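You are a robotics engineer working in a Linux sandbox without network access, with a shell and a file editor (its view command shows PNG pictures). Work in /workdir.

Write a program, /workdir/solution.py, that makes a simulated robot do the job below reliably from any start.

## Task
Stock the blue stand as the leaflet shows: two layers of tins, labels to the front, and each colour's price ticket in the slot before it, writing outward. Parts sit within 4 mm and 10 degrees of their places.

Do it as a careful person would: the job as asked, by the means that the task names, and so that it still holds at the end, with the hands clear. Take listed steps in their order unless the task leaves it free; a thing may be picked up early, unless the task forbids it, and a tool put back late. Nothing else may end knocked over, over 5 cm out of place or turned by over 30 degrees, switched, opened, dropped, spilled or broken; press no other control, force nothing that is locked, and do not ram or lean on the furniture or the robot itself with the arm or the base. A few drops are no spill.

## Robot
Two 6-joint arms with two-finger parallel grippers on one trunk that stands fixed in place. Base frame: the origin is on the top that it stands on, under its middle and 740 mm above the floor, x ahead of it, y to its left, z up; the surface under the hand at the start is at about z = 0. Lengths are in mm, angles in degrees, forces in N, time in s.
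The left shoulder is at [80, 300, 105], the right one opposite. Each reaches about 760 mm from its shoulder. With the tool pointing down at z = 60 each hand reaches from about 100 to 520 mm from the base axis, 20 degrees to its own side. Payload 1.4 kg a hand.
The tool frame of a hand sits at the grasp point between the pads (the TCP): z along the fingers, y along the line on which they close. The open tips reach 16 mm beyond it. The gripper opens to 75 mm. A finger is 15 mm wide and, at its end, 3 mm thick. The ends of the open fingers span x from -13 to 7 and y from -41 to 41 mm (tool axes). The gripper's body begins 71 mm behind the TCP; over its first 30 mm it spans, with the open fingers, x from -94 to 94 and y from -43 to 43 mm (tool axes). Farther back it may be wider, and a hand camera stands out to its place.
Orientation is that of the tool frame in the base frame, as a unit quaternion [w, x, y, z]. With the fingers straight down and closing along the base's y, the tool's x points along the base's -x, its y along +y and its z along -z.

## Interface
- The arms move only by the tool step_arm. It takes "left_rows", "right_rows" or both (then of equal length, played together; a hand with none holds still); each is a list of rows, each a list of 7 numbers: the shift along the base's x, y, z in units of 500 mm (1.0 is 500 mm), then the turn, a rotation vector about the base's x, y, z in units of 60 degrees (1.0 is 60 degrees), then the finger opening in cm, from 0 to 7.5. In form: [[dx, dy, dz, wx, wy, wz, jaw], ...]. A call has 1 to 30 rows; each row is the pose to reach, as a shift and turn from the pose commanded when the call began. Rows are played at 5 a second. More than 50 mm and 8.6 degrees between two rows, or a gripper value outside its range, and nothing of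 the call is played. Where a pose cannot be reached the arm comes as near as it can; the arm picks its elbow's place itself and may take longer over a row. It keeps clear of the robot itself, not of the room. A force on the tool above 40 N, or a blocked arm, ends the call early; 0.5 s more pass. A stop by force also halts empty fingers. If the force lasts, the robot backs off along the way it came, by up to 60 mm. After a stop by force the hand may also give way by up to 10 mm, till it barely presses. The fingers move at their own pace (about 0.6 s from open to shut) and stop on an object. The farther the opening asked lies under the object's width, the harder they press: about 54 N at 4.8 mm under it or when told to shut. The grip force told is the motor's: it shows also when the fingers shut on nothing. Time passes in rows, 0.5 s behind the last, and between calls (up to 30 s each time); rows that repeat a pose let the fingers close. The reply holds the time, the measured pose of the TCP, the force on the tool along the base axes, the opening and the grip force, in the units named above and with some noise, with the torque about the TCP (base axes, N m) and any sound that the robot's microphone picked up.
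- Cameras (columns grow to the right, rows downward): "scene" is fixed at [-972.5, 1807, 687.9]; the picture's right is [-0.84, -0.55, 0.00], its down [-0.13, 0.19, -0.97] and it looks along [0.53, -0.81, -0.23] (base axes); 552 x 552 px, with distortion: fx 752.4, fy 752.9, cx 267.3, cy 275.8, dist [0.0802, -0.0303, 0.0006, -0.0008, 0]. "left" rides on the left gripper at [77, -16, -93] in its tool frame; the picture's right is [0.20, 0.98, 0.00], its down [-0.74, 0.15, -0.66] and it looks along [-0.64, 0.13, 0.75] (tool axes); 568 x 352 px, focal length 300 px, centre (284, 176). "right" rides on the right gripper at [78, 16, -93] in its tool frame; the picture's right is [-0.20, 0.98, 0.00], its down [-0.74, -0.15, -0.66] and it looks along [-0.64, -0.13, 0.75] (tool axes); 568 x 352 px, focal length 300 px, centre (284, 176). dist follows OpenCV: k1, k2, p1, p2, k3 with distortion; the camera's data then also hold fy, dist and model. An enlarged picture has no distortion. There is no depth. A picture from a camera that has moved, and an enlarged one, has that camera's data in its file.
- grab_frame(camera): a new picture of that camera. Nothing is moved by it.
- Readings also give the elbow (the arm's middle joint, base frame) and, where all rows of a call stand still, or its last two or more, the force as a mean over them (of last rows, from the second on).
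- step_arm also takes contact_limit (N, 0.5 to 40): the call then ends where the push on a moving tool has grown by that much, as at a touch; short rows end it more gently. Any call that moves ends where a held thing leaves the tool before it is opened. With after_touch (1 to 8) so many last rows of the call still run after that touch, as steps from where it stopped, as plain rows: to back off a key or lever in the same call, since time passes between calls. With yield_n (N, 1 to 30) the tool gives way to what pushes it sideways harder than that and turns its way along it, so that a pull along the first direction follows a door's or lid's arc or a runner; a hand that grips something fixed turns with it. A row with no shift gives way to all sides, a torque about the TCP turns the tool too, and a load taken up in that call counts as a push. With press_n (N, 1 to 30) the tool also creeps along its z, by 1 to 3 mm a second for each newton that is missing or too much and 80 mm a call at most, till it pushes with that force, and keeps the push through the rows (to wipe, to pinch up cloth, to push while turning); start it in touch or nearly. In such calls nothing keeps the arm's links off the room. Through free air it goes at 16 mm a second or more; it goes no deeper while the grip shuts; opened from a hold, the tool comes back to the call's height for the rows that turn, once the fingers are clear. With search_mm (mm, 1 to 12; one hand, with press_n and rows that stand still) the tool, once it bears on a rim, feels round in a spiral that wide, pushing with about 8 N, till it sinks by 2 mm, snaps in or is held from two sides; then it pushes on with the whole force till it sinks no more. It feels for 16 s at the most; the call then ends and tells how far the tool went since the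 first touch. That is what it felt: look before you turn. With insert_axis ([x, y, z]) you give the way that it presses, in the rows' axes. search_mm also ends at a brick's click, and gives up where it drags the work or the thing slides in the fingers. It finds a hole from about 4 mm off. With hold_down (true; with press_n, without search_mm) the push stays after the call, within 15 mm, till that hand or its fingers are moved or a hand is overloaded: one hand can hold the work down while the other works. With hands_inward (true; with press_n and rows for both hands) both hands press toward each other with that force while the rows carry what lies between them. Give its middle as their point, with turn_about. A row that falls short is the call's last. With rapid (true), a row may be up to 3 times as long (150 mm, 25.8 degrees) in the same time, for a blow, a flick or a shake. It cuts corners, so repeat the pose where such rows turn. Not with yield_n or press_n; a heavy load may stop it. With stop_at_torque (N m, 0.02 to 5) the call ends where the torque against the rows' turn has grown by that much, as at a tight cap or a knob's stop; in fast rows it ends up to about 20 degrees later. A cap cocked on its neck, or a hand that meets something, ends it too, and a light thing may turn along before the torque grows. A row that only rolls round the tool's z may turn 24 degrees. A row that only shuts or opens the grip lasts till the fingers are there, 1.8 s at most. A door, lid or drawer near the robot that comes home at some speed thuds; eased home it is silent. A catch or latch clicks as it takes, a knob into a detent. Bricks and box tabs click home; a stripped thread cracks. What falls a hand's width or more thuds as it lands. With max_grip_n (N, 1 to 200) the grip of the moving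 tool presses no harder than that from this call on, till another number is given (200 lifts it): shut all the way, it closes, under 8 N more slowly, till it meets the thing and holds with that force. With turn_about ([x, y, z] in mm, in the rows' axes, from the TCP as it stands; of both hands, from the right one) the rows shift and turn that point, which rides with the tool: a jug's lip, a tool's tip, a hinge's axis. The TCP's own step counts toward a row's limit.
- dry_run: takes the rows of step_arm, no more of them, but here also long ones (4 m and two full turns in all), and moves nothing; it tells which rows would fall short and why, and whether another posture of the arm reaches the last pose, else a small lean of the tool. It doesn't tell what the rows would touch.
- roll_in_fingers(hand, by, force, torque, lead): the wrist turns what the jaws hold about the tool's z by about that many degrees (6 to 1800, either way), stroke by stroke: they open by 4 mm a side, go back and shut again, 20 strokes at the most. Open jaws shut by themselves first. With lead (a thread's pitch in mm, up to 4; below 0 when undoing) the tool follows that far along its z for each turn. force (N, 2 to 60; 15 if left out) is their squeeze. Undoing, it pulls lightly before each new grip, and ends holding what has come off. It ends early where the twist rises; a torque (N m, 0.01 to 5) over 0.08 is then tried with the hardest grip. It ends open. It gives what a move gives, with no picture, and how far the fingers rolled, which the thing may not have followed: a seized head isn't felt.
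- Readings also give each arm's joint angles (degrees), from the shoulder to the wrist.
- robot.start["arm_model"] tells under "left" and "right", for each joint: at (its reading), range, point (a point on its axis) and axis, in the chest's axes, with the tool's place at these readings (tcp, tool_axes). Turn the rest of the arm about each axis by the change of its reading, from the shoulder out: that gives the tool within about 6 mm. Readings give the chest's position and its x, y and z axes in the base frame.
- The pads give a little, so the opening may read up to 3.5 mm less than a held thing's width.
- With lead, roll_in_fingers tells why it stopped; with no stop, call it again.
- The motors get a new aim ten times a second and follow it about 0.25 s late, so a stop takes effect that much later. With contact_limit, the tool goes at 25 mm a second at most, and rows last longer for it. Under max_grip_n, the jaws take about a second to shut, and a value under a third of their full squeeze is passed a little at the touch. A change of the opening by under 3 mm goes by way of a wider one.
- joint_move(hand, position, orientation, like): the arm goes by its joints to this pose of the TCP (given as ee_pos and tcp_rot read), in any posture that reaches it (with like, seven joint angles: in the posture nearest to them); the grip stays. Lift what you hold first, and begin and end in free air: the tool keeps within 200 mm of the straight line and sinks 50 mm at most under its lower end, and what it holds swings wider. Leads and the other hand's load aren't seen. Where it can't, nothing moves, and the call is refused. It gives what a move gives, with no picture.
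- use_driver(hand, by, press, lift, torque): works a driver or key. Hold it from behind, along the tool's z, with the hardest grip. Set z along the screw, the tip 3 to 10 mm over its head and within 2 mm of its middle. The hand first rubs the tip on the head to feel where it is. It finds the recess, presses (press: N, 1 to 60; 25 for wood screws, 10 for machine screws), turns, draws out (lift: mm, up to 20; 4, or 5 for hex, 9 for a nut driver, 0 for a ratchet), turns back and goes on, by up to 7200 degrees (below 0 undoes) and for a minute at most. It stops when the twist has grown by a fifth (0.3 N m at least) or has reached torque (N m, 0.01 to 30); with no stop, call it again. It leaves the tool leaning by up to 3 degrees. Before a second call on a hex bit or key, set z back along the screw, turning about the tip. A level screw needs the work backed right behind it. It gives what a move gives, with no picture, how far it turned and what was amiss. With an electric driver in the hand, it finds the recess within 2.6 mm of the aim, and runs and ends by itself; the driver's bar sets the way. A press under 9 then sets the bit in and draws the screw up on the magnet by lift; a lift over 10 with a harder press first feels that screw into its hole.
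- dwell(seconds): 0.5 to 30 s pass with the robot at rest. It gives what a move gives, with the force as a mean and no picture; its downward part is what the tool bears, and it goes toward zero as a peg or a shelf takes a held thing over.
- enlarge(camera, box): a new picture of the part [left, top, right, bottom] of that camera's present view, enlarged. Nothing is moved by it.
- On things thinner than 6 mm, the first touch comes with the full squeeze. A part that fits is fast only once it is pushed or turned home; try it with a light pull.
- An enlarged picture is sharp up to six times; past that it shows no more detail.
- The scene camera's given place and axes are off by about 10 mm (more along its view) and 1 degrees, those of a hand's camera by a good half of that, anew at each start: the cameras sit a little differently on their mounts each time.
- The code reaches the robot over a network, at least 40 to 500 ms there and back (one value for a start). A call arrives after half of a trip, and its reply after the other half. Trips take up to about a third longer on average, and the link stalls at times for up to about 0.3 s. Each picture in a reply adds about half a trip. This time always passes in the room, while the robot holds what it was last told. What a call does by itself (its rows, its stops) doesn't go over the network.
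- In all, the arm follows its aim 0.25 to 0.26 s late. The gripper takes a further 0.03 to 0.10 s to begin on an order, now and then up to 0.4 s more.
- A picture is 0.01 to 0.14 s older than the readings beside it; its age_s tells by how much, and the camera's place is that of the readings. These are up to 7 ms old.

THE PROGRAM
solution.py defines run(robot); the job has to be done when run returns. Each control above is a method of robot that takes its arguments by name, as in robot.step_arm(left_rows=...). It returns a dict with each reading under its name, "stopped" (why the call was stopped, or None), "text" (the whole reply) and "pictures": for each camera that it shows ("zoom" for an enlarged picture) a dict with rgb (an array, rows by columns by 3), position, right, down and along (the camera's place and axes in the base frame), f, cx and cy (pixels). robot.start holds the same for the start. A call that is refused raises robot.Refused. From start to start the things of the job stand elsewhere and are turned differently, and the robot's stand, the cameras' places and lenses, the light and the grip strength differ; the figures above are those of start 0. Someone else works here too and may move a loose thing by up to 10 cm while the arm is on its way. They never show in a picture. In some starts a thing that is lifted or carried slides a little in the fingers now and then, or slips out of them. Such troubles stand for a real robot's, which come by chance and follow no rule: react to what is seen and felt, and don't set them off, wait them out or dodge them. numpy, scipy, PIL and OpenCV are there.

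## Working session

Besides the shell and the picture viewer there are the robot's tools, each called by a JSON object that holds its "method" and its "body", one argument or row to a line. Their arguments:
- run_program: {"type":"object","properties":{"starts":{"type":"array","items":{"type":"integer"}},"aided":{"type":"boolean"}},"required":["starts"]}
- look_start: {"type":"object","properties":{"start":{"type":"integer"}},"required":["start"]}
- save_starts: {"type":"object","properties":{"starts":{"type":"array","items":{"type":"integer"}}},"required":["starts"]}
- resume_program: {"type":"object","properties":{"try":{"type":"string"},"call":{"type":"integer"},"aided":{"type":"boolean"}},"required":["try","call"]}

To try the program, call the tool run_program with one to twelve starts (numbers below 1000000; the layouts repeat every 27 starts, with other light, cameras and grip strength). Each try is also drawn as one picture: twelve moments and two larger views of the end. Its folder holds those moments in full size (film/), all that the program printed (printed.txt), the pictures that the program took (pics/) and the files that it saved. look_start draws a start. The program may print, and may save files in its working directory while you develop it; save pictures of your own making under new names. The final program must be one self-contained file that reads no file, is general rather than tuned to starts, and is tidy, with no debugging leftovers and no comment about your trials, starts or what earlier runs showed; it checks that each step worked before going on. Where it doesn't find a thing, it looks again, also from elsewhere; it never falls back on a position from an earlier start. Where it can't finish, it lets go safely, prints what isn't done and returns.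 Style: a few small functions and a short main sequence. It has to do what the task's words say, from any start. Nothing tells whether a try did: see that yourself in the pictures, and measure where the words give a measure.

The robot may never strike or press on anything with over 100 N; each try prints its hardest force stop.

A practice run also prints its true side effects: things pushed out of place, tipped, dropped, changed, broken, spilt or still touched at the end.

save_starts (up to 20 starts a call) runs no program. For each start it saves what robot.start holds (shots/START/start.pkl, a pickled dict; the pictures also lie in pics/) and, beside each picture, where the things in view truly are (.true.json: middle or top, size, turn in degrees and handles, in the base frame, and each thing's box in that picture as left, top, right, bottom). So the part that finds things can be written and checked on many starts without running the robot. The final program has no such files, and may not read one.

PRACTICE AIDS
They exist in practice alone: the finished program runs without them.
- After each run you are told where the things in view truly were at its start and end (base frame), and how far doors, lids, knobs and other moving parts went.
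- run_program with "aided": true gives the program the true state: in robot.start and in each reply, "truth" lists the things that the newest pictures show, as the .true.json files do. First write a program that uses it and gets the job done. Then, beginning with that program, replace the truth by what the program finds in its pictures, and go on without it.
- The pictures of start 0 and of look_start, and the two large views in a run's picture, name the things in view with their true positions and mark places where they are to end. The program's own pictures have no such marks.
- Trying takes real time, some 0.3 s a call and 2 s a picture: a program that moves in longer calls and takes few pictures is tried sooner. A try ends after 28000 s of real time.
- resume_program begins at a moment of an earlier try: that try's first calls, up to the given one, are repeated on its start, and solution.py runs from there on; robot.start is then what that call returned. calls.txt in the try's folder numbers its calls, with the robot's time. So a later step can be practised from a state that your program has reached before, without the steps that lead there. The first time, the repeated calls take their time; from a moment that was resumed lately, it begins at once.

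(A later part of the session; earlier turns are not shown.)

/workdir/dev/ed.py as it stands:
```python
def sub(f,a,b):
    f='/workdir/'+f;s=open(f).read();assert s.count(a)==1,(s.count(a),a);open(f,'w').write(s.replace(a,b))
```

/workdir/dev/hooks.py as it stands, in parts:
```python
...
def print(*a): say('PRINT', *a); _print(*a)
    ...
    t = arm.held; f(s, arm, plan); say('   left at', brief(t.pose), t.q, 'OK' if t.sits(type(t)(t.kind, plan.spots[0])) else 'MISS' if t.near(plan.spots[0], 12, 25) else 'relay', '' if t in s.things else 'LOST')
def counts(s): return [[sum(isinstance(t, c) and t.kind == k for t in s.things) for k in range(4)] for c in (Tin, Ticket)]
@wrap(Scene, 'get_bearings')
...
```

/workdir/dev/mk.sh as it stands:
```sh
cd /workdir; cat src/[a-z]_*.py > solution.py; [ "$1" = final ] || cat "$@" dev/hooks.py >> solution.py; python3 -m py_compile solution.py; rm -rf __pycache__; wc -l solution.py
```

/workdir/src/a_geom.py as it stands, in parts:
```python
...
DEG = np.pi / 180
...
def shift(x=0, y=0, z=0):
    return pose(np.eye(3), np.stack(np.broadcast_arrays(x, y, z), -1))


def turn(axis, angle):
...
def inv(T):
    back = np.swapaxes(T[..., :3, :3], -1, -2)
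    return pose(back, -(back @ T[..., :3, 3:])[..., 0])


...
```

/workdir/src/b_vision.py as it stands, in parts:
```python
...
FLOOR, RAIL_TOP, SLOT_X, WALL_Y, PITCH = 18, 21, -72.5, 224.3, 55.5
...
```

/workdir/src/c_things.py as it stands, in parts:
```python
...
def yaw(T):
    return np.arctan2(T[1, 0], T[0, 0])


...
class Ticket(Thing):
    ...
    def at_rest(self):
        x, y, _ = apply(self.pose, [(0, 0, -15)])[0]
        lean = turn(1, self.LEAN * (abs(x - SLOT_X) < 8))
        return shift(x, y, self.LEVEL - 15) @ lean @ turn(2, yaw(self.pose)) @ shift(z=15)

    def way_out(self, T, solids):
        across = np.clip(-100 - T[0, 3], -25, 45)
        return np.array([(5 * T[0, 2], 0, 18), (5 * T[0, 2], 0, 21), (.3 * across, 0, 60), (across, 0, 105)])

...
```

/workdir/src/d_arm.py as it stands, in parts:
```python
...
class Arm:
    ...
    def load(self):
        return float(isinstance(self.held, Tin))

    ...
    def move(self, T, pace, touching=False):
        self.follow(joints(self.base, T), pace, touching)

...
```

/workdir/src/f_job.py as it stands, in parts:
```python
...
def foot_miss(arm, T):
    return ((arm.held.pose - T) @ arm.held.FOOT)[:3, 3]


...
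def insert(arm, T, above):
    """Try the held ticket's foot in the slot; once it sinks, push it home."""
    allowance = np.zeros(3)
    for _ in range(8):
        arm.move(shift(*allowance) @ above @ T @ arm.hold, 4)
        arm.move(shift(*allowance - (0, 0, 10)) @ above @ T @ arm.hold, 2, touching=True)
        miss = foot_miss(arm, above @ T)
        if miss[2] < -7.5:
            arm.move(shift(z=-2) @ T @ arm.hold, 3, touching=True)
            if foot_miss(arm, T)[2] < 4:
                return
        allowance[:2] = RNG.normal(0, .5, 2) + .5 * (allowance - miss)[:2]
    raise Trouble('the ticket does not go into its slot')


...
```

```bash
cd /workdir && export OMP_NUM_THREADS=1 && python3 - <<'E'
import sys;sys.path.insert(0,'dev')
from ed import sub
sub('src/c_things.py',"""        lean = turn(1, self.LEAN * (abs(x - SLOT_X) < 8))
        return shift(x, y, self.LEVEL - 15) @ lean @ turn(2, yaw(self.pose)) @ shift(z=15)
""","""        z, lean = (self.LEVEL + 2, self.LEAN) if abs(x - SLOT_X) < 8 else (self.LEVEL, 0)
        return shift(x, y, z - 15) @ turn(1, lean) @ turn(2, yaw(self.pose)) @ shift(z=15)
""")
sub('src/c_things.py',"(5 * T[0, 2], 0, 18), (5 * T[0, 2], 0, 21)","(5 * T[0, 2], 0, 17), (5 * T[0, 2], 0, 21)")
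sub('src/f_job.py',"allowance - (0, 0, 10)) @ above","allowance - (0, 0, 11)) @ above")
sub('src/f_job.py',"if miss[2] < -7.5:","if miss[2] < -8.3:")
sub('src/f_job.py',"arm.move(shift(z=-2) @ T @ arm.hold, 3, touching=True)\n            if foot_miss(arm, T)[2] < 4:","arm.move(shift(z=-3) @ T @ arm.hold, 3, touching=True)\n            if foot_miss(arm, T)[2] < 2.5:")
sub('dev/hooks.py',"[[sum(isinstance(t, c) and t.kind == k for t in s.things)","[[sum(bool(isinstance(t, c) and t.kind == k) for t in s.things)")
E
sh dev/mk.sh
```

```text
1355 solution.py
```

{"method": "run_program", "body": {
  "starts": [108,109,110,111,114,117,121,133],
  "aided": true
}}

```text
start 108: the program ran to its end; ended at 776 s after 268 calls; force stops 0; side effects: row teal is still touched; picture: runs/019_start108/film.png
truly, at the start (base frame, mm): sardine tin middle [209.0, -417.0, 48.0], turned -124.0 degrees; sardine tin middle [226.0, 406.0, 48.0], turned -68.0 degrees; sardine tin middle [359.0, -499.0, 48.0], turned -111.0 degrees; sardine tin middle [368.0, 318.0, 48.0], turned -32.0 degrees; price ticket middle [156.0, -61.0, 29.0], turned -72.0 degrees; chili sardine tin middle [285.0, -374.0, 48.0], turned -112.0 degrees; chili sardine tin middle [210.0, -334.0, 48.0], turned -117.0 degrees; chili sardine tin middle [285.0, -458.0, 48.0], turned -20.0 degrees; chili sardine tin middle [220.0, 241.0, 48.0], turned -45.0 degrees; corned beef tin middle [368.0, 235.0, 48.0], turned -151.0 degrees; corned beef tin middle [210.0, -499.0, 48.0], turned -110.0 degrees; corned beef tin middle [293.0, 279.0, 48.0], turned -100.0 degrees; corned beef tin middle [375.0, 400.0, 48.0], turned -86.0 degrees; price ticket middle [188.0, -156.0, 29.0], turned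 -72.0 degrees; meat loaf tin middle [357.0, -331.0, 48.0], turned -56.0 degrees; meat loaf tin middle [299.0, 362.0, 48.0], turned -107.0 degrees
truly, at the end (base frame, mm): sardine tin middle [310.0, 145.0, 62.0], turned -90.0 degrees; sardine tin middle [226.0, 406.0, 48.0], turned -68.0 degrees; sardine tin middle [339.0, 302.0, 455.0], turned -12.0 degrees; sardine tin middle [368.0, 318.0, 48.0], turned -32.0 degrees; chili sardine tin middle [285.0, -374.0, 48.0], turned -112.0 degrees; chili sardine tin middle [210.0, -334.0, 48.0], turned -117.0 degrees; chili sardine tin middle [285.0, -458.0, 48.0], turned -20.0 degrees; chili sardine tin middle [220.0, 241.0, 48.0], turned -45.0 degrees; corned beef tin middle [368.0, 235.0, 48.0], turned -151.0 degrees; corned beef tin middle [293.0, 279.0, 48.0], turned -100.0 degrees; corned beef tin middle [310.0, -132.0, 62.0], turned -90.0 degrees; meat loaf tin middle [357.0, -331.0, 48.0], turned -56.0 degrees; meat loaf tin middle [311.0, -244.0, 62.0], turned -90.0 degrees; meat loaf tin middle [308.0, -188.0, 62.0], turned -90.0 degrees; meat loaf tin middle [358.0, -416.0, 48.0], turned -39.0 degrees
leave: something is in the way
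leave: something is in the way
leave: something is in the way
leave: something is in the way
leave: something is in the way
stopped: the green tin at y 128, z 130 cannot be set down
leave: something is in the way
not done: green tin at y 138, z 61
not done: red tin at y 83, z 61
not done: red tin at y 27, z 61
not done: yellow tin at y -27, z 61
not done: green tin at y 194, z 149
not done: green tin at y 138, z 149
not done: red tin at y 83, z 149
not done: red tin at y 27, z 149
not done: yellow tin at y -27, z 149
not done: yellow tin at y -83, z 149
not done: orange tin at y -138, z 149
not done: orange tin at y -194, z 149
not done: green ticket at y 166, z 30
not done: red ticket at y 55, z 30
not done: yellow ticket at y -55, z 30
not done: orange ticket at y -166, z 30

start 109: the program ran to its end; ended at 896 s after 356 calls; force stops 0; side effects: row teal is still touched; picture: runs/019_start109/film.png
truly, at the start (base frame, mm): sardine tin middle [259.0, -427.0, 48.0], turned -123.0 degrees; sardine tin middle [246.0, 419.0, 48.0], turned -67.0 degrees; sardine tin middle [410.0, -506.0, 48.0], turned -110.0 degrees; sardine tin middle [389.0, 333.0, 48.0], turned -31.0 degrees; price ticket middle [154.0, -149.0, 29.0], turned -96.0 degrees; chili sardine tin middle [333.0, -383.0, 48.0], turned -111.0 degrees; chili sardine tin middle [257.0, -344.0, 48.0], turned -116.0 degrees; chili sardine tin middle [335.0, -466.0, 48.0], turned -19.0 degrees; chili sardine tin middle [241.0, 254.0, 48.0], turned -45.0 degrees; price ticket middle [176.0, 50.0, 29.0], turned -96.0 degrees; corned beef tin middle [390.0, 249.0, 48.0], turned -150.0 degrees; corned beef tin middle [261.0, -509.0, 48.0], turned -108.0 degrees; corned beef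 tin middle [315.0, 293.0, 48.0], turned -99.0 degrees; corned beef tin middle [395.0, 415.0, 48.0], turned -86.0 degrees; price ticket middle [143.0, -248.0, 29.0], turned -96.0 degrees; meat loaf tin middle [405.0, -338.0, 48.0], turned -55.0 degrees
truly, at the end (base frame, mm): sardine tin middle [308.0, 144.0, 62.0], turned -91.0 degrees; sardine tin middle [246.0, 419.0, 48.0], turned -67.0 degrees; sardine tin middle [310.0, -300.0, 478.0], turned 7.0 degrees; sardine tin middle [389.0, 333.0, 48.0], turned -31.0 degrees; price ticket middle [154.0, -149.0, 29.0], turned -96.0 degrees; chili sardine tin middle [334.0, -383.0, 48.0], turned -111.0 degrees; chili sardine tin middle [258.0, -344.0, 48.0], turned -116.0 degrees; chili sardine tin middle [335.0, -467.0, 48.0], turned -19.0 degrees; chili sardine tin middle [241.0, 254.0, 48.0], turned -45.0 degrees; price ticket middle [176.0, 50.0, 29.0], turned -96.0 degrees; corned beef tin middle [390.0, 249.0, 48.0], turned -150.0 degrees; corned beef tin middle [262.0, -509.0, 48.0], turned -108.0 degrees; corned beef tin middle [315.0, 293.0, 48.0], turned -99.0 degrees; corned beef tin middle [310.0, -133.0, 62.0], turned -90.0 degrees; meat loaf tin middle [405.0, -338.0, 48.0], turned -55.0 degrees; meat loaf tin middle [311.0, -245.0, 62.0], turned -90.0 degrees
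take: it slipped out of the fingers
leave: something is in the way
leave: something is in the way
leave: something is in the way
leave: something is in the way
leave: something is in the way
leave: something is in the way
stopped: the green tin at y 81, z 123 cannot be set down
leave: the tin does not get down
not done: green tin at y 138, z 61
not done: red tin at y 83, z 61
not done: red tin at y 27, z 61
not done: yellow tin at y -27, z 61
not done: green tin at y 194, z 149
not done: green tin at y 138, z 149
not done: red tin at y 83, z 149
not done: red tin at y 27, z 149
not done: yellow tin at y -27, z 149
not done: yellow tin at y -83, z 149
not done: orange tin at y -138, z 149
not done: orange tin at y -194, z 149
not done: green ticket at y 166, z 30
not done: red ticket at y 55, z 30
not done: yellow ticket at y -55, z 30
not done: orange ticket at y -166, z 30

start 110: the program ran to its end; ended at 851 s after 325 calls; force stops 0; side effects: none; picture: runs/019_start110/film.png
truly, at the start (base frame, mm): sardine tin middle [213.0, -512.0, 48.0], turned -129.0 degrees; sardine tin middle [240.0, 303.0, 48.0], turned -70.0 degrees; sardine tin middle [355.0, -607.0, 48.0], turned -116.0 degrees; sardine tin middle [380.0, 211.0, 48.0], turned -33.0 degrees; price ticket middle [168.0, -204.0, 29.0], turned -99.0 degrees; chili sardine tin middle [292.0, -476.0, 48.0], turned -117.0 degrees; chili sardine tin middle [221.0, -429.0, 48.0], turned -122.0 degrees; chili sardine tin middle [285.0, -559.0, 48.0], turned -25.0 degrees; chili sardine tin middle [228.0, 138.0, 48.0], turned -47.0 degrees; price ticket middle [201.0, -8.0, 29.0], turned -99.0 degrees; corned beef tin middle [377.0, 127.0, 48.0], turned -153.0 degrees;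 corned beef tin middle [207.0, -594.0, 48.0], turned -115.0 degrees; corned beef tin middle [303.0, 174.0, 48.0], turned -102.0 degrees; corned beef tin middle [388.0, 293.0, 48.0], turned -88.0 degrees; price ticket middle [152.0, -303.0, 29.0], turned -99.0 degrees; meat loaf tin middle [368.0, -439.0, 48.0], turned -61.0 degrees
truly, at the end (base frame, mm): sardine tin middle [308.0, 46.0, 62.0], turned -91.0 degrees; sardine tin middle [240.0, 303.0, 48.0], turned -70.0 degrees; sardine tin middle [310.0, -12.0, 62.0], turned -90.0 degrees; sardine tin middle [380.0, 211.0, 48.0], turned -33.0 degrees; price ticket middle [168.0, -204.0, 29.0], turned -99.0 degrees; chili sardine tin middle [310.0, -67.0, 62.0], turned -90.0 degrees; chili sardine tin middle [221.0, -430.0, 48.0], turned -122.0 degrees; chili sardine tin middle [308.0, -123.0, 62.0], turned -89.0 degrees; chili sardine tin middle [228.0, 138.0, 48.0], turned -47.0 degrees; price ticket middle [201.0, -8.0, 29.0], turned -99.0 degrees; corned beef tin middle [377.0, 127.0, 48.0], turned -153.0 degrees; corned beef tin middle [310.0, -178.0, 62.0], turned -90.0 degrees; corned beef tin middle [303.0, 174.0, 48.0], turned -102.0 degrees; corned beef tin middle [310.0, -233.0, 62.0], turned -89.0 degrees; price ticket middle [152.0, -303.0, 29.0], turned -99.0 degrees; meat loaf tin middle [368.0, -439.0, 48.0], turned -61.0 degrees
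f.missing(goals)[:2][-1]), goals.pop(goals.index(goal)))
                             ~~~~~~~~~~~~~~~~~~~~~~~^^^^
IndexError: list index out of range

start 111: the program ran to its end; ended at 1647 s after 685 calls; force stops 0; side effects: none; picture: runs/019_start111/film.png
truly, at the start (base frame, mm): sardine tin middle [226.0, -320.0, 48.0], turned -125.0 degrees; sardine tin middle [265.0, 495.0, 48.0], turned -62.0 degrees; sardine tin middle [374.0, -404.0, 48.0], turned -112.0 degrees; sardine tin middle [416.0, 423.0, 48.0], turned -25.0 degrees; price ticket middle [131.0, -1.0, 29.0], turned -107.0 degrees; chili sardine tin middle [302.0, -278.0, 48.0], turned -113.0 degrees; chili sardine tin middle [228.0, -237.0, 48.0], turned -118.0 degrees; chili sardine tin middle [301.0, -362.0, 48.0], turned -21.0 degrees; chili sardine tin middle [276.0, 330.0, 48.0], turned -39.0 degrees; price ticket middle [190.0, 190.0, 29.0], turned -107.0 degrees; corned beef tin middle [424.0, 340.0, 48.0], turned -145.0 degrees; corned beef tin middle [226.0, -402.0, 48.0], turned -111.0 degrees; corned beef tin middle [345.0, 376.0, 48.0], turned -94.0 degrees; corned beef tin middle [413.0, 505.0, 48.0], turned -80.0 degrees; price ticket middle [102.0, -96.0, 29.0], turned -107.0 degrees; meat loaf tin middle [376.0, -236.0, 48.0], turned -57.0 degrees
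truly, at the end (base frame, mm): sardine tin middle [307.0, 244.0, 62.0], turned -91.0 degrees; sardine tin middle [309.0, 189.0, 62.0], turned -90.0 degrees; sardine tin middle [310.0, 189.0, 149.0], turned -89.0 degrees; sardine tin middle [310.0, 243.0, 149.0], turned -92.0 degrees; price ticket middle [237.0, 217.0, 31.0], turned -90.0 degrees; chili sardine tin middle [311.0, 134.0, 62.0], turned -90.0 degrees; chili sardine tin middle [310.0, 134.0, 149.0], turned -91.0 degrees; chili sardine tin middle [308.0, 78.0, 62.0], turned -89.0 degrees; chili sardine tin middle [310.0, 77.0, 149.0], turned -89.0 degrees; corned beef tin middle [310.0, -34.0, 149.0], turned -89.0 degrees; corned beef tin middle [310.0, 22.0, 149.0], turned -90.0 degrees; price ticket middle [237.0, -116.0, 31.0], turned -90.0 degrees

start 114: the program ran to its end; ended at 1371 s after 586 calls; force stops 0; side effects: none; picture: runs/019_start114/film.png
truly, at the start (base frame, mm): sardine tin middle [190.0, -523.0, 48.0], turned -124.0 degrees; sardine tin middle [186.0, 314.0, 48.0], turned -63.0 degrees; sardine tin middle [340.0, -603.0, 48.0], turned -110.0 degrees; sardine tin middle [334.0, 238.0, 48.0], turned -27.0 degrees; price ticket middle [151.0, -230.0, 29.0], turned -91.0 degrees; chili sardine tin middle [266.0, -563.0, 48.0], turned -19.0 degrees; chili sardine tin middle [192.0, 149.0, 48.0], turned -41.0 degrees; price ticket middle [155.0, -30.0, 29.0], turned -91.0 degrees; corned beef tin middle [341.0, 154.0, 48.0], turned -146.0 degrees; corned beef tin middle [191.0, -605.0, 48.0], turned -109.0 degrees; corned beef tin middle [263.0, 192.0, 48.0], turned -95.0 degrees; corned beef tin middle [334.0, 320.0, 48.0], turned -82.0 degrees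; price ticket middle [150.0, -329.0, 29.0], turned -91.0 degrees; meat loaf tin middle [337.0, -435.0, 48.0], turned -56.0 degrees; meat loaf tin middle [262.0, 276.0, 48.0], turned -102.0 degrees; meat loaf tin middle [188.0, 233.0, 48.0], turned -72.0 degrees
truly, at the end (base frame, mm): sardine tin middle [309.0, 44.0, 62.0], turned -88.0 degrees; sardine tin middle [310.0, -11.0, 149.0], turned -90.0 degrees; sardine tin middle [310.0, -12.0, 62.0], turned -90.0 degrees; sardine tin middle [310.0, 44.0, 149.0], turned -93.0 degrees; price ticket middle [238.0, 17.0, 31.0], turned -90.0 degrees; chili sardine tin middle [308.0, -67.0, 62.0], turned -89.0 degrees; chili sardine tin middle [310.0, -122.0, 149.0], turned -90.0 degrees; chili sardine tin middle [309.0, -123.0, 62.0], turned -89.0 degrees; chili sardine tin middle [311.0, -67.0, 149.0], turned -90.0 degrees; price ticket middle [237.0, -94.0, 31.0], turned -90.0 degrees; corned beef tin middle [311.0, -177.0, 149.0], turned -90.0 degrees; corned beef tin middle [309.0, -178.0, 62.0], turned -89.0 degrees; corned beef tin middle [310.0, -234.0, 149.0], turned -90.0 degrees; corned beef tin middle [309.0, -234.0, 62.0], turned -90.0 degrees; price ticket middle [237.0, -205.0, 31.0], turned -90.0 degrees; meat loaf tin middle [310.0, -289.0, 149.0], turned -89.0 degrees

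start 117: the program ran to its end; ended at 1551 s after 671 calls; force stops 0; side effects: none; picture: runs/019_start117/film.png
truly, at the start (base frame, mm): sardine tin middle [265.0, -522.0, 48.0], turned -121.0 degrees; sardine tin middle [297.0, 314.0, 48.0], turned -78.0 degrees; sardine tin middle [419.0, -594.0, 48.0], turned -107.0 degrees; sardine tin middle [422.0, 203.0, 48.0], turned -41.0 degrees; price ticket middle [150.0, -236.0, 29.0], turned -90.0 degrees; chili sardine tin middle [338.0, -475.0, 48.0], turned -109.0 degrees; chili sardine tin middle [260.0, -439.0, 48.0], turned -113.0 degrees; chili sardine tin middle [343.0, -558.0, 48.0], turned -17.0 degrees; price ticket middle [149.0, -37.0, 29.0], turned -90.0 degrees; corned beef tin middle [408.0, 121.0, 48.0], turned -161.0 degrees; corned beef tin middle [271.0, -604.0, 48.0], turned -106.0 degrees; corned beef tin middle [342.0, 177.0, 48.0], turned -109.0 degrees; corned beef tin middle [442.0, 283.0, 48.0], turned -96.0 degrees; price ticket middle [150.0, -336.0, 29.0], turned -90.0 degrees; meat loaf tin middle [407.0, -427.0, 48.0], turned -53.0 degrees; meat loaf tin middle [361.0, 258.0, 48.0], turned -117.0 degrees
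truly, at the end (base frame, mm): sardine tin middle [309.0, 45.0, 62.0], turned -89.0 degrees; sardine tin middle [310.0, -11.0, 149.0], turned -90.0 degrees; sardine tin middle [310.0, -11.0, 62.0], turned -90.0 degrees; sardine tin middle [310.0, 45.0, 149.0], turned -90.0 degrees; price ticket middle [237.0, 16.0, 31.0], turned -90.0 degrees; chili sardine tin middle [308.0, -66.0, 62.0], turned -92.0 degrees; chili sardine tin middle [310.0, -122.0, 149.0], turned -90.0 degrees; chili sardine tin middle [309.0, -123.0, 62.0], turned -89.0 degrees; chili sardine tin middle [310.0, -66.0, 149.0], turned -89.0 degrees; price ticket middle [237.0, -95.0, 31.0], turned -90.0 degrees; corned beef tin middle [311.0, -233.0, 149.0], turned -90.0 degrees; corned beef tin middle [309.0, -177.0, 149.0], turned -90.0 degrees; corned beef tin middle [310.0, -177.0, 62.0], turned -89.0 degrees; corned beef tin middle [311.0, -233.0, 62.0], turned -90.0 degrees; price ticket middle [237.0, -206.0, 31.0], turned -90.0 degrees; meat loaf tin middle [310.0, -288.0, 149.0], turned -89.0 degrees
take: it slipped out of the fingers
leave: the tin does not get down

start 121: the program ran to its end; ended at 1751 s after 690 calls; force stops 0; side effects: none; picture: runs/019_start121/film.png
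truly, at the start (base frame, mm): sardine tin middle [240.0, 350.0, 48.0], turned -69.0 degrees; sardine tin middle [375.0, -543.0, 48.0], turned -106.0 degrees; sardine tin middle [381.0, 260.0, 48.0], turned -33.0 degrees; price ticket middle [157.0, -123.0, 29.0], turned -87.0 degrees; chili sardine tin middle [292.0, -425.0, 48.0], turned -108.0 degrees; chili sardine tin middle [214.0, -391.0, 48.0], turned -112.0 degrees; chili sardine tin middle [298.0, -508.0, 48.0], turned -16.0 degrees; chili sardine tin middle [231.0, 185.0, 48.0], turned -47.0 degrees; price ticket middle [147.0, 76.0, 29.0], turned -87.0 degrees; corned beef tin middle [379.0, 176.0, 48.0], turned -152.0 degrees; corned beef tin middle [305.0, 222.0, 48.0], turned -101.0 degrees; corned beef tin middle [389.0, 341.0, 48.0], turned -87.0 degrees; price ticket middle [162.0, -223.0, 29.0], turned -87.0 degrees; meat loaf tin middle [361.0, -376.0, 48.0], turned -52.0 degrees; meat loaf tin middle [313.0, 305.0, 48.0], turned -108.0 degrees; meat loaf tin middle [235.0, 269.0, 48.0], turned -78.0 degrees
truly, at the end (base frame, mm): sardine tin middle [310.0, 95.0, 62.0], turned -90.0 degrees; sardine tin middle [310.0, 39.0, 149.0], turned -91.0 degrees; sardine tin middle [309.0, 41.0, 62.0], turned -90.0 degrees; sardine tin middle [310.0, 94.0, 149.0], turned -92.0 degrees; chili sardine tin middle [311.0, -18.0, 62.0], turned -89.0 degrees; chili sardine tin middle [311.0, -72.0, 149.0], turned -90.0 degrees; chili sardine tin middle [311.0, -71.0, 62.0], turned -90.0 degrees; chili sardine tin middle [311.0, -17.0, 149.0], turned -90.0 degrees; corned beef tin middle [310.0, -184.0, 149.0], turned -90.0 degrees; corned beef tin middle [311.0, -128.0, 149.0], turned -90.0 degrees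; price ticket middle [237.0, -156.0, 31.0], turned -90.0 degrees; price ticket middle [238.0, -268.0, 31.0], turned -90.0 degrees

start 133: the program ran to its end; ended at 10986 s after 3250 calls; force stops 0; side effects: none; picture: runs/019_start133/film.png
truly, at the start (base frame, mm): sardine tin middle [244.0, -319.0, 48.0], turned -124.0 degrees; sardine tin middle [200.0, 494.0, 48.0], turned -58.0 degrees; sardine tin middle [393.0, -401.0, 48.0], turned -111.0 degrees; sardine tin middle [355.0, 431.0, 48.0], turned -22.0 degrees; price ticket middle [128.0, -2.0, 29.0], turned -104.0 degrees; chili sardine tin middle [320.0, -276.0, 48.0], turned -112.0 degrees; chili sardine tin middle [245.0, -236.0, 48.0], turned -117.0 degrees; chili sardine tin middle [319.0, -360.0, 48.0], turned -20.0 degrees; chili sardine tin middle [221.0, 330.0, 48.0], turned -36.0 degrees; corned beef tin middle [368.0, 348.0, 48.0], turned -142.0 degrees; corned beef tin middle [245.0, -401.0, 48.0], turned -110.0 degrees; corned beef tin middle [287.0, 380.0, 48.0], turned -90.0 degrees; corned beef tin middle [348.0, 513.0, 48.0], turned -77.0 degrees; price ticket middle [104.0, -99.0, 29.0], turned -104.0 degrees; meat loaf tin middle [392.0, -233.0, 48.0], turned -56.0 degrees; meat loaf tin middle [279.0, 463.0, 48.0], turned -98.0 degrees
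truly, at the end (base frame, mm): sardine tin middle [308.0, 243.0, 62.0], turned -91.0 degrees; sardine tin middle [311.0, 190.0, 62.0], turned -91.0 degrees; sardine tin middle [345.0, -391.0, 31.0], turned -65.0 degrees; sardine tin middle [310.0, 244.0, 149.0], turned -92.0 degrees; price ticket middle [128.0, -2.0, 29.0], turned -104.0 degrees; chili sardine tin middle [262.0, -250.0, 31.0], turned -118.0 degrees; chili sardine tin middle [311.0, 78.0, 62.0], turned -90.0 degrees; chili sardine tin middle [310.0, 133.0, 62.0], turned -90.0 degrees; chili sardine tin middle [310.0, 133.0, 149.0], turned -90.0 degrees; price ticket middle [176.0, 191.0, 29.0], turned -104.0 degrees; corned beef tin middle [369.0, 348.0, 48.0], turned -141.0 degrees; corned beef tin middle [245.0, -401.0, 48.0], turned -110.0 degrees; corned beef tin middle [310.0, 22.0, 62.0], turned -90.0 degrees; corned beef tin middle [310.0, -35.0, 62.0], turned -90.0 degrees; price ticket middle [104.0, -99.0, 29.0], turned -104.0 degrees; meat loaf tin middle [310.0, -89.0, 149.0], turned -90.0 degrees
leave: it slipped out of the fingers
leave: it slipped out of the fingers
stopped: the green tin at y 138, z 149 cannot be placed
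not done: green tin at y 138, z 149
not done: red tin at y 27, z 149
not done: yellow tin at y -27, z 149
not done: yellow tin at y -83, z 149
not done: green ticket at y 166, z 30
not done: red ticket at y 55, z 30
not done: yellow ticket at y -55, z 30
not done: orange ticket at y -166, z 30
```

```bash
cd /workdir; for s in 108 109; do echo == $s; grep -v "miss \|hold \[" runs/019_start$s/say.txt | cut -c1-140 | sed -n '4,40p'; done; echo == 133;  grep -n "PRINT\|STOP" runs/019_start133/say.txt | head; grep -v "miss \|hold \[" runs/019_start133/say.txt | cut -c1-140 | sed -n '28,62p'
```

```text
== 108
 350 103 search Tin 19 views [[4, 4, 4, 4], [1, 1, 1, 1]]
 372 110 take l Tin orange (-12.1 413.0 48.2 y-16.4 t0.2) tilt 20 True gap 52.7
 391 121    left at (0.1 82.7 61.1 y10.2 t0.1) (213, 0.9) relay 
 415 129 take r Tin orange (0.1 82.7 61.1 y10.2 t0.1) tilt 20 True gap 52.7
 434 140    left at (1.2 -194.4 60.2 y-0.0 t0.1) (205, 0.88) OK 
 459 146 take l Tin orange (-88.0 375.7 49.2 y12.3 t0.2) tilt 36 True gap 52.5
 481 157    left at (-1.8 -138.6 61.0 y-0.8 t0.3) (165, 0.84) OK 
 508 163 take r Tin green (-101.9 -367.6 51.0 y-33.1 t0.7) tilt 20 True gap 52.5
 535 177    left at (-0.1 194.1 62.6 y1.0 t0.1) (120, 0.59) OK 
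 562 183 take l Tin yellow (65.3 450.8 46.9 y3.8 t0.4) tilt 20 True gap 52.8
 591 198    left at (0.7 82.4 61.2 y-80.0 t0.1) (172, 0.81) relay 
 612 204 take r Tin yellow (0.7 82.4 61.2 y-80.0 t0.1) tilt 20 True gap 52.5
 633 215    left at (0.8 -82.2 60.7 y0.6 t0.2) (100, 0.67) OK 
 656 221 take r Tin green (49.3 -450.5 47.6 y-20.8 t0.3) tilt 28 True gap 52.5
 687 237    left at (-1.9 85.6 60.1 y71.2 t0.5) (133, 0.63) relay 
 708 243 take l Tin green (-1.9 85.6 60.1 y71.2 t0.5) tilt 20 True gap 51.7
 718 246 PRINT leave: something is in the way
 728 250 PRINT leave: something is in the way
 739 254 PRINT leave: something is in the way
 748 258 PRINT leave: something is in the way
 758 262 PRINT leave: something is in the way
 760 263 PRINT stopped: the green tin at y 128, z 130 cannot be set down
 769 266 PRINT leave: something is in the way
 776 268 PRINT not done: green tin at y 138, z 61
 776 268 PRINT not done: red tin at y 83, z 61
 776 268 PRINT not done: red tin at y 27, z 61
 776 268 PRINT not done: yellow tin at y -27, z 61
 776 268 PRINT not done: green tin at y 194, z 149
 776 268 PRINT not done: green tin at y 138, z 149
 776 268 PRINT not done: red tin at y 83, z 149
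 776 268 PRINT not done: red tin at y 27, z 149
 776 268 PRINT not done: yellow tin at y -27, z 149
 776 268 PRINT not done: yellow tin at y -83, z 149
 776 268 PRINT not done: orange tin at y -138, z 149
 776 268 PRINT not done: orange tin at y -194, z 149
 776 268 PRINT not done: green ticket at y 166, z 30
 776 268 PRINT not done: red ticket at y 55, z 30
== 109
 316 107 search Tin 24 views [[3, 4, 4, 4], [1, 1, 1, 1]]
 337 114 take l Tin orange (9.3 426.2 47.5 y-15.7 t0.3) tilt 20 True gap 52.6
 360 129    left at (0.0 27.3 61.1 y-10.5 t0.0) (188, 0.8) relay 
 381 138 take r Tin orange (0.0 27.3 61.1 y-10.5 t0.0) tilt 20 True gap 53.0
 397 149    left at (1.9 -194.8 60.7 y0.5 t0.2) (217, 0.91) OK 
 410 152 take l Tin orange (-67.0 387.1 49.3 y14.2 t0.1) tilt 36 False gap 74.7
 426 157 take l Tin orange (-67.5 388.8 47.7 y13.6 t0.5) tilt 20 True gap 52.8
 448 172    left at (-0.4 28.8 60.9 y70.5 t0.1) (177, 0.81) relay 
 468 178 STOP stopped in row 11 (right hand): the held thing left the tool; the commanded pose is now the measured one
 468 178 take r Tin orange (-0.4 28.8 60.9 y70.5 t0.1) tilt 20 False gap 0.1
 468 178 PRINT take: it slipped out of the fingers
 481 185 take r Tin orange (-0.3 29.2 61.8 y70.2 t0.0) tilt 20 False gap 74.4
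 589 218 search Tin 12 views [[4, 4, 4, 3], [1, 1, 1, 1]]
 611 225 take r Tin orange (98.1 -372.8 46.9 y51.8 t0.3) tilt 20 True gap 52.4
 631 237    left at (-0.8 -138.8 61.5 y0.3 t0.1) (184, 0.83) OK 
 651 242 take r Tin green (-51.3 -374.2 48.8 y-32.6 t0.1) tilt 28 True gap 52.5
 671 254    left at (-2.7 192.0 61.2 y0.9 t0.1) (130, 0.68) MISS 
 694 263 take l Tin green (-2.7 192.0 61.2 y0.9 t0.1) tilt 20 True gap 52.7
 710 276    left at (-1.6 194.2 60.4 y-1.4 t0.6) (120, 0.58) OK 
 731 281 take l Tin yellow (84.0 465.8 47.6 y5.9 t0.4) tilt 28 True gap 52.6
 739 284 PRINT leave: something is in the way
 759 297    left at (1.0 26.5 60.4 y-80.3 t0.4) (154, 0.76) relay 
 781 306 take r Tin yellow (1.0 26.5 60.4 y-80.3 t0.4) tilt 20 True gap 52.6
 800 317    left at (0.5 -82.1 61.0 y0.6 t0.2) (100, 0.72) OK 
 825 324 take r Tin green (99.9 -455.3 48.4 y-19.2 t0.1) tilt 36 True gap 52.9
 835 327 PRINT leave: something is in the way
 843 331 PRINT leave: something is in the way
 852 335 PRINT leave: something is in the way
 862 341 PRINT leave: something is in the way
 870 345 PRINT leave: something is in the way
 873 346 PRINT stopped: the green tin at y 81, z 123 cannot be set down
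 888 354 PRINT leave: the tin does not get down
 896 356 PRINT not done: green tin at y 138, z 61
 896 356 PRINT not done: red tin at y 83, z 61
 896 356 PRINT not done: red tin at y 27, z 61
 896 356 PRINT not done: yellow tin at y -27, z 61
 896 356 PRINT not done: green tin at y 194, z 149
== 133
6: 300  87 STOP stopped in row 9 (right hand): the held thing left the tool; the commanded pose is now the measured one
7: 300  87 PRINT leave: it slipped out of the fingers
40: 989 316 STOP stopped in row 10 (right hand): the held thing left the tool; the commanded pose is now the measured one
41: 989 316 PRINT leave: it slipped out of the fingers
190:10979 3249 PRINT stopped: the green tin at y 138, z 149 cannot be placed
191:10985 3250 PRINT not done: green tin at y 138, z 149
192:10985 3250 PRINT not done: red tin at y 27, z 149
193:10985 3250 PRINT not done: yellow tin at y -27, z 149
194:10985 3250 PRINT not done: yellow tin at y -83, z 149
195:10985 3250 PRINT not done: green ticket at y 166, z 30
1150 366 take r Tin red (1.1 -398.0 47.2 y67.4 t0.4) tilt 20 True gap 52.8
1172 379    left at (0.1 -83.2 60.8 y50.1 t0.2) (210, 0.88) relay 
1280 412 search Tin 12 views [[3, 3, 4, 4], [1, 1, 1, 1]]
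1303 420 take l Tin red (0.1 -83.2 60.8 y50.1 t0.2) tilt 20 True gap 52.6
1320 431    left at (-0.1 83.2 61.3 y0.1 t0.2) (137, 0.86) OK 
1337 437 take l Tin orange (-100.4 362.7 49.1 y23.0 t0.2) tilt 20 True gap 52.7
1356 447    left at (-0.9 -139.0 60.9 y-0.2 t0.2) (201, 0.81) OK 
1445 476 search Tin 12 views [[3, 3, 4, 4], [1, 1, 1, 1]]
1463 483 take r Tin red (-66.5 -282.7 49.1 y-26.3 t0.2) tilt 20 True gap 52.6
1481 494    left at (0.9 27.0 61.8 y-0.3 t0.4) (180, 0.85) OK 
1507 503 take l Tin yellow (37.9 462.0 47.6 y14.5 t0.3) tilt 28 True gap 52.6
1535 518    left at (-99.7 360.8 46.7 y-127.3 t0.6) (165, 0.8) relay 
1557 525 take l Tin yellow (-99.7 360.8 46.7 y-127.3 t0.6) tilt 10 True gap 52.1
1586 539    left at (-0.0 -84.3 61.8 y-0.2 t0.1) (190, 0.79) OK 
1602 544 take l Tin yellow (-23.2 329.3 48.6 y0.5 t0.1) tilt 20 True gap 52.6
1623 557    left at (0.3 -28.4 61.1 y-0.8 t0.1) (118, 0.73) OK 
1660 569 inspect 4 views [[1.9], [1.4], [1.5], [0.2], [0.9], [0.8], [1.3], [0.3]]
1785 605 search Tin 12 views [[3, 3, 4, 4], [1, 1, 1, 1]]
1807 613 take l Tin green (45.6 380.9 47.6 y68.3 t0.2) tilt 20 True gap 52.6
1826 625    left at (-0.6 193.5 149.1 y-1.0 t0.4) (134, 0.61) OK 
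1922 655 search Tin 12 views [[3, 3, 4, 4], [1, 1, 1, 1]]
1943 662 take r Tin orange (83.0 -368.1 47.4 y50.9 t0.2) tilt 20 True gap 52.9
1961 673    left at (0.5 -194.2 149.1 y0.2 t0.2) (216, 0.91) OK 
2056 703 search Tin 12 views [[3, 3, 4, 4], [1, 1, 1, 1]]
2085 711 search Ticket 3 views [[3, 2, 2, 3], [1, 1, 1, 1]]
2300 772 search Tin 24 views [[3, 3, 4, 4], [1, 1, 1, 1]]
2428 808 search Tin 12 views [[3, 3, 4, 4], [1, 1, 1, 1]]
2449 815 take l Tin red (-89.1 279.3 47.2 y52.9 t0.1) tilt 20 True gap 52.4
2471 827    left at (0.4 84.1 148.4 y0.8 t0.5) (166, 0.81) OK 
2571 857 search Tin 12 views [[3, 3, 4, 4], [1, 1, 1, 1]]
2634 877 search Ticket 8 views [[3, 3, 2, 3], [1, 1, 1, 1]]
2842 938 search Tin 24 views [[3, 3, 4, 4], [1, 1, 1, 1]]
2870 947 take r Tin orange (81.6 -282.0 48.3 y35.3 t0.3) tilt 20 True gap 52.9
2892 960    left at (-0.5 -138.5 147.9 y1.8 t0.1) (107, 0.82) OK 
3006 993 search Tin 12 views [[3, 3, 4, 4], [1, 1, 1, 1]]
```

View /workdir/runs/019_start133/film.png

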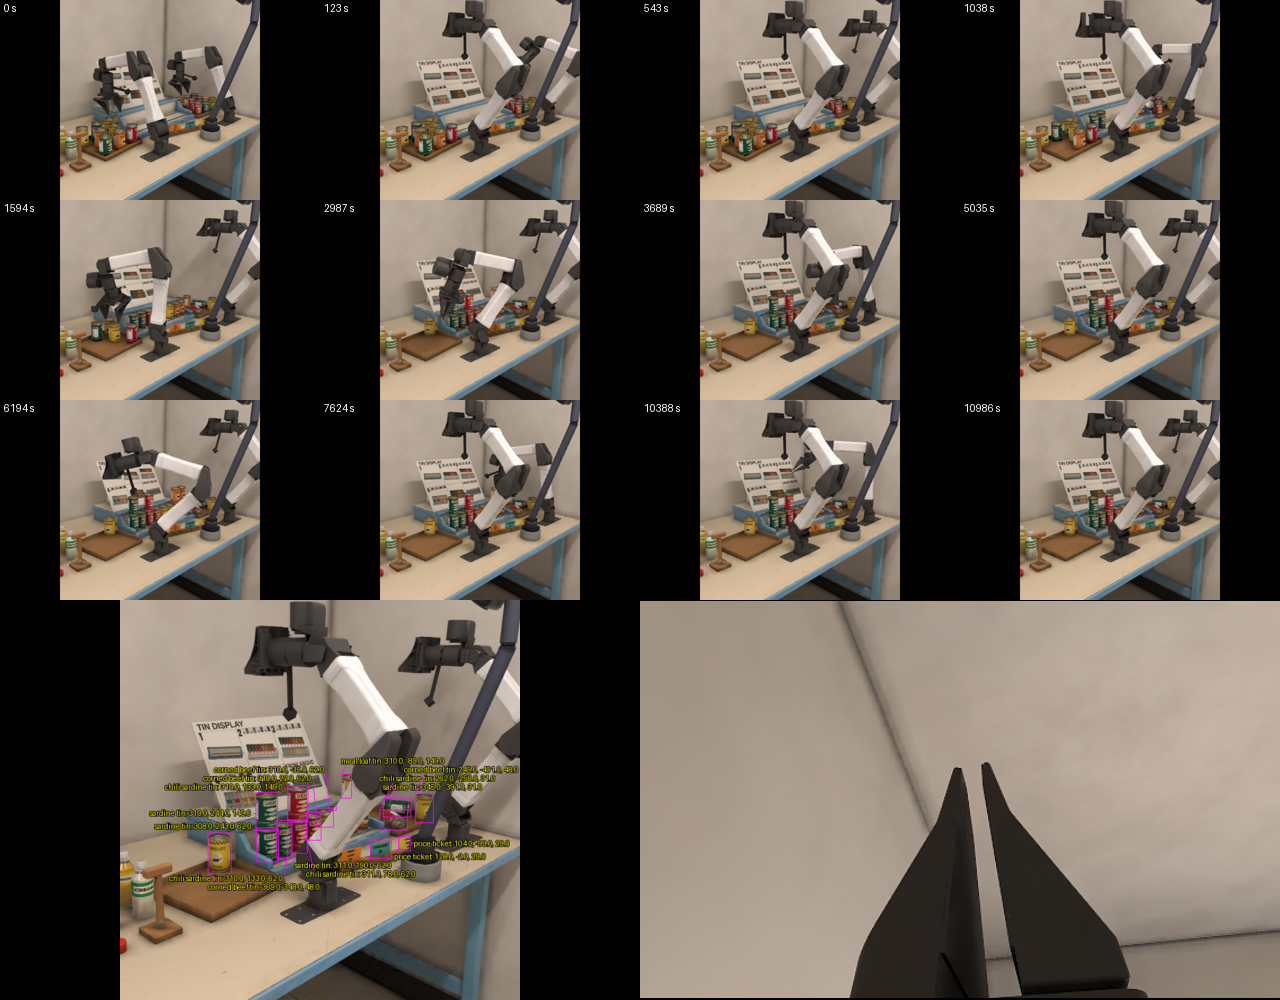

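```bash
cd /workdir && export OMP_NUM_THREADS=1; cat dev/events.py | head -20; cat dev/trace.py; python3 - <<'E'
import sys;sys.path.insert(0,'dev')
from show import *
np.set_printoptions(precision=1,suppress=True,linewidth=200)
for s,ns in ((108,range(241,251)),(109,list(range(281,286))+list(range(322,332)))):
    L=pickle.load(open(f'runs/019_start{s}/log.pkl','rb'))
    for e in L:
        if e['n'] in ns:
            if e['e']=='play': print(e['n'],'play',len(e['aims']),'aim',e['aims'][-1]/DEG,'lag',(e['reading']-e['aims'][-1])/DEG,e['tool'][:3,3],e['o'][e['arm']+'_ft_force'])
            elif e['e']=='settle': print(e['n'],'settle',e['before'],e['after'])
            elif e['e']=='snap': print(e['n'],'snap',e['sight'] is not None,(e['tool']-inv(e['touch'])@e['tool'])[:3,3],e['tool'][:3,3])
E
```

```text
from truth import *
np.set_printoptions(precision=1)
for d in sys.argv[1:]:
    L,S=opened(d);sy=standy(d);known=[];msg=[]
    for n,e in S.items():
        for a in e['truth'] or []:
            c=np.array(a['centre'])-[310,sy,0]
            if not any(b[0]==a['name'] and norm(b[1]-c)<4 for b in known):
                known.append((a['name'],c))
                if n>20 and c[2]<55 and norm(c-e['tool'][:3,3])>30: msg.append('%d:%s %s'%(n,a['name'][:6],c))
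    print(d,' | '.join(msg))
    for f in L:
        if f['e']=='fit' and f['held'] and f['ok']:
            v=to_vector(inv(f['prior'])@f['pose'])/np.repeat([1,DEG],3)
            if norm(v[:3])>5 or norm(v[3:5])>3: print('    slide',f['n'],v)
# python3 dev/trace.py rundir from to
from show import *
L,S=opened(sys.argv[1]);a,b=map(int,sys.argv[2:4]);np.set_printoptions(precision=1)
def br(T): return '(%.1f %.1f %.1f | %.1f %.1f y%.1f)'%(*T[:3,3],T[0,2]/DEG,T[1,2]/DEG,yaw(T)/DEG)
for e in L:
    if not a<=e['n']<=b: continue
    if e['e']=='play':
        o=e['o'];s=e['arm'];print(e['n'],'play',len(e['aims']),'tool',e['tool'][:3,3],'lag',(e['aims'][-1]-e['reading'])/DEG,'F',np.array(o[s+'_ft_force']),'gap',o[s+'_finger_gap'],o[s+'_gripper_force'])
    if e['e']=='snap': print(e['n'],'snap',e['tool'][:3,3],'sight' if e['sight'] else '-')
    if e['e']=='fit': print(e['n'],'  fit',e['kind'],br(e['prior']),'->',br(e['pose']),e['ok'],np.round(e['q'],2))
241 play 8 aim [-48.1  15.   83.2  67.4 -12.4 -32.5] lag [ 0.   0.  -0.6  0.5 -0.   0. ] [-2.  84.8 84. ] [0.3, 0.2, 1.0]
241 settle [ 0.6 -1.   0.5] [ 0.6 -1.   0.5]
242 play 1 aim [-48.2  15.1  82.8  67.5 -12.5 -32.6] lag [ 0.  -0.1  0.1 -0.   0.1  0.2] [-2.2 84.8 82.5] [0.3, -0.4, 2.6]
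243 play 11 aim [-50.5  13.   60.8  91.2 -13.  -34.8] lag [ 0.2 -0.1  1.5 -0.5  0.5  0.3] [-25.   87.2 182.8] [-1.4, 1.4, -2.9]
244 play 19 aim [-41.9   5.6  69.8  88.9  12.   41.1] lag [-0.2  1.1 -0.4  0.5  0.1 -0.3] [-21.1 127.7 185.1] [0.6, -0.2, -1.0]
245 snap True [-0.3 -0.   0.3] [-21.7 127.3 185.8]
246 play 9 aim [-42.2   5.   92.5  66.9  12.1  40.6] lag [ 0.2 -3.8 -2.7  4.2  0.2 -0.1] [-24.5 129.5 124.7] [-1.2, 3.4, 18.8]
246 settle [-2.6  1.3 33.2] [-2.6  1.3 33.2]
247 play 7 aim [-41.8   6.2  69.6  88.8  12.3  41. ] lag [ 0.2  2.1  5.5 -3.8  0.3  0. ] [-20.2 127.3 152.1] [-3.1, 1.7, -4.2]
248 play 13 aim [-42.1   6.2  69.9  88.8  11.9  41. ] lag [ 0.1  0.   0.3  0.  -0.3  0.1] [-20.7 129.5 184.7] [-0.2, 0.8, -1.3]
249 snap True [0.6 0.6 0. ] [-19.8 130.1 184.5]
250 play 9 aim [-42.3   5.   92.4  67.1  12.2  40.6] lag [ 0.  -3.7 -2.7  4.4  0.  -0.3] [-25.3 129.7 124.3] [-0.6, 4.0, 18.5]
250 settle [-3.4  1.6 32.8] [-3.4  1.6 32.8]
281 play 10 aim [ 11.8  15.1  61.8  95.5 -29.6 -70.1] lag [-0.1 -0.1  1.1 -0.4  0.1  0. ] [ 83.1 466.9 173.4] [-2.0, -0.2, -2.8]
282 play 21 aim [-59.7  21.   50.4  91.8 -26.1 -54. ] lag [0.3 0.1 0.5 0.5 0.4 0.3] [-20.6  28.6 187. ] [-0.7, 2.1, -3.3]
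283 snap True [0.4 0.2 0.5] [-20.2  28.7 187.6]
284 play 10 aim [-59.7  19.1  74.2  71.2 -26.  -56.3] lag [-0.2  0.  -0.6 -0.8 -0.2  0.1] [-16.6  19.4 101.8] [-1.9, 2.8, -1.8]
284 settle [ 4.2 -9.  10.4] [ 4.2 -9.  10.4]
285 play 8 aim [-59.2  22.2  49.   93.9 -25.6 -55.8] lag [ 0.1 -0.2  2.8  0.6  1.   0.2] [-26.1  35.9 176. ] [-4.0, 6.4, -7.5]
322 play 3 aim [-21.7  30.7  66.3  83.8  37.8  90.9] lag [ 0.3 -0.2  0.2 -0.2  0.2 -0.2] [  98.3 -458.6   69.1] [-1.3, 2.5, -0.9]
322 settle [1.6 0.8 0.4] [ 0.8  1.5 -0.4]
323 play 1 aim [-21.6  30.7  66.3  83.8  37.7  90.9] lag [ 0.2 -0.1 -0.1  0.1  0.3 -0. ] [  98.2 -458.9   69.2] [-2.1, 1.4, -0.5]
324 play 10 aim [-21.5  23.9  50.7  98.5  38.7  90.8] lag [-0.2  0.8  0.6  0.2 -0.7 -0. ] [  91.3 -458.4  172.9] [0.5, 0.4, -3.2]
325 play 28 aim [63.8 23.5 47.8 96.6 35.3 72.1] lag [-0.2 -0.1  0.5  0.4 -0.4  0.2] [-24.3  82.3 187.2] [-0.1, -0.5, -1.4]
326 snap True [ 0.3 -0.1  0.4] [-24.   82.1 187.8]
327 play 10 aim [63.2 21.3 72.5 74.1 34.7 72.6] lag [ 0.1 -2.5 -2.5  1.2  5.7 -0.7] [ -2.9  80.6 130.7] [-1.8, 0.2, 12.5]
327 settle [16.5 -1.5 40. ] [16.5 -1.5 40. ]
328 play 9 aim [62.6 24.  47.4 96.7 34.4 72. ] lag [-0.3  1.6  6.7 -2.8 -5.4 -0.4] [-31.3  81.6 143. ] [-1.1, -1.1, -2.0]
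329 play 8 aim [62.6 23.5 47.7 96.3 34.2 72. ] lag [ 0.4  0.7  0.3  0.5 -1.4  0.5] [-24.1  84.9 182.7] [-1.0, -0.9, -4.0]
330 snap True [-0.6  0.9  0.1] [-25.   86.  182.2]
331 play 9 aim [62.2 21.3 71.9 74.5 33.  72. ] lag [ 0.3 -2.9 -2.6  2.6  3.4 -0.3] [-11.8  80.2 131.1] [-0.4, -0.3, 13.5]
331 settle [ 7.5 -1.8 40.6] [ 7.5 -1.8 40.6]
```

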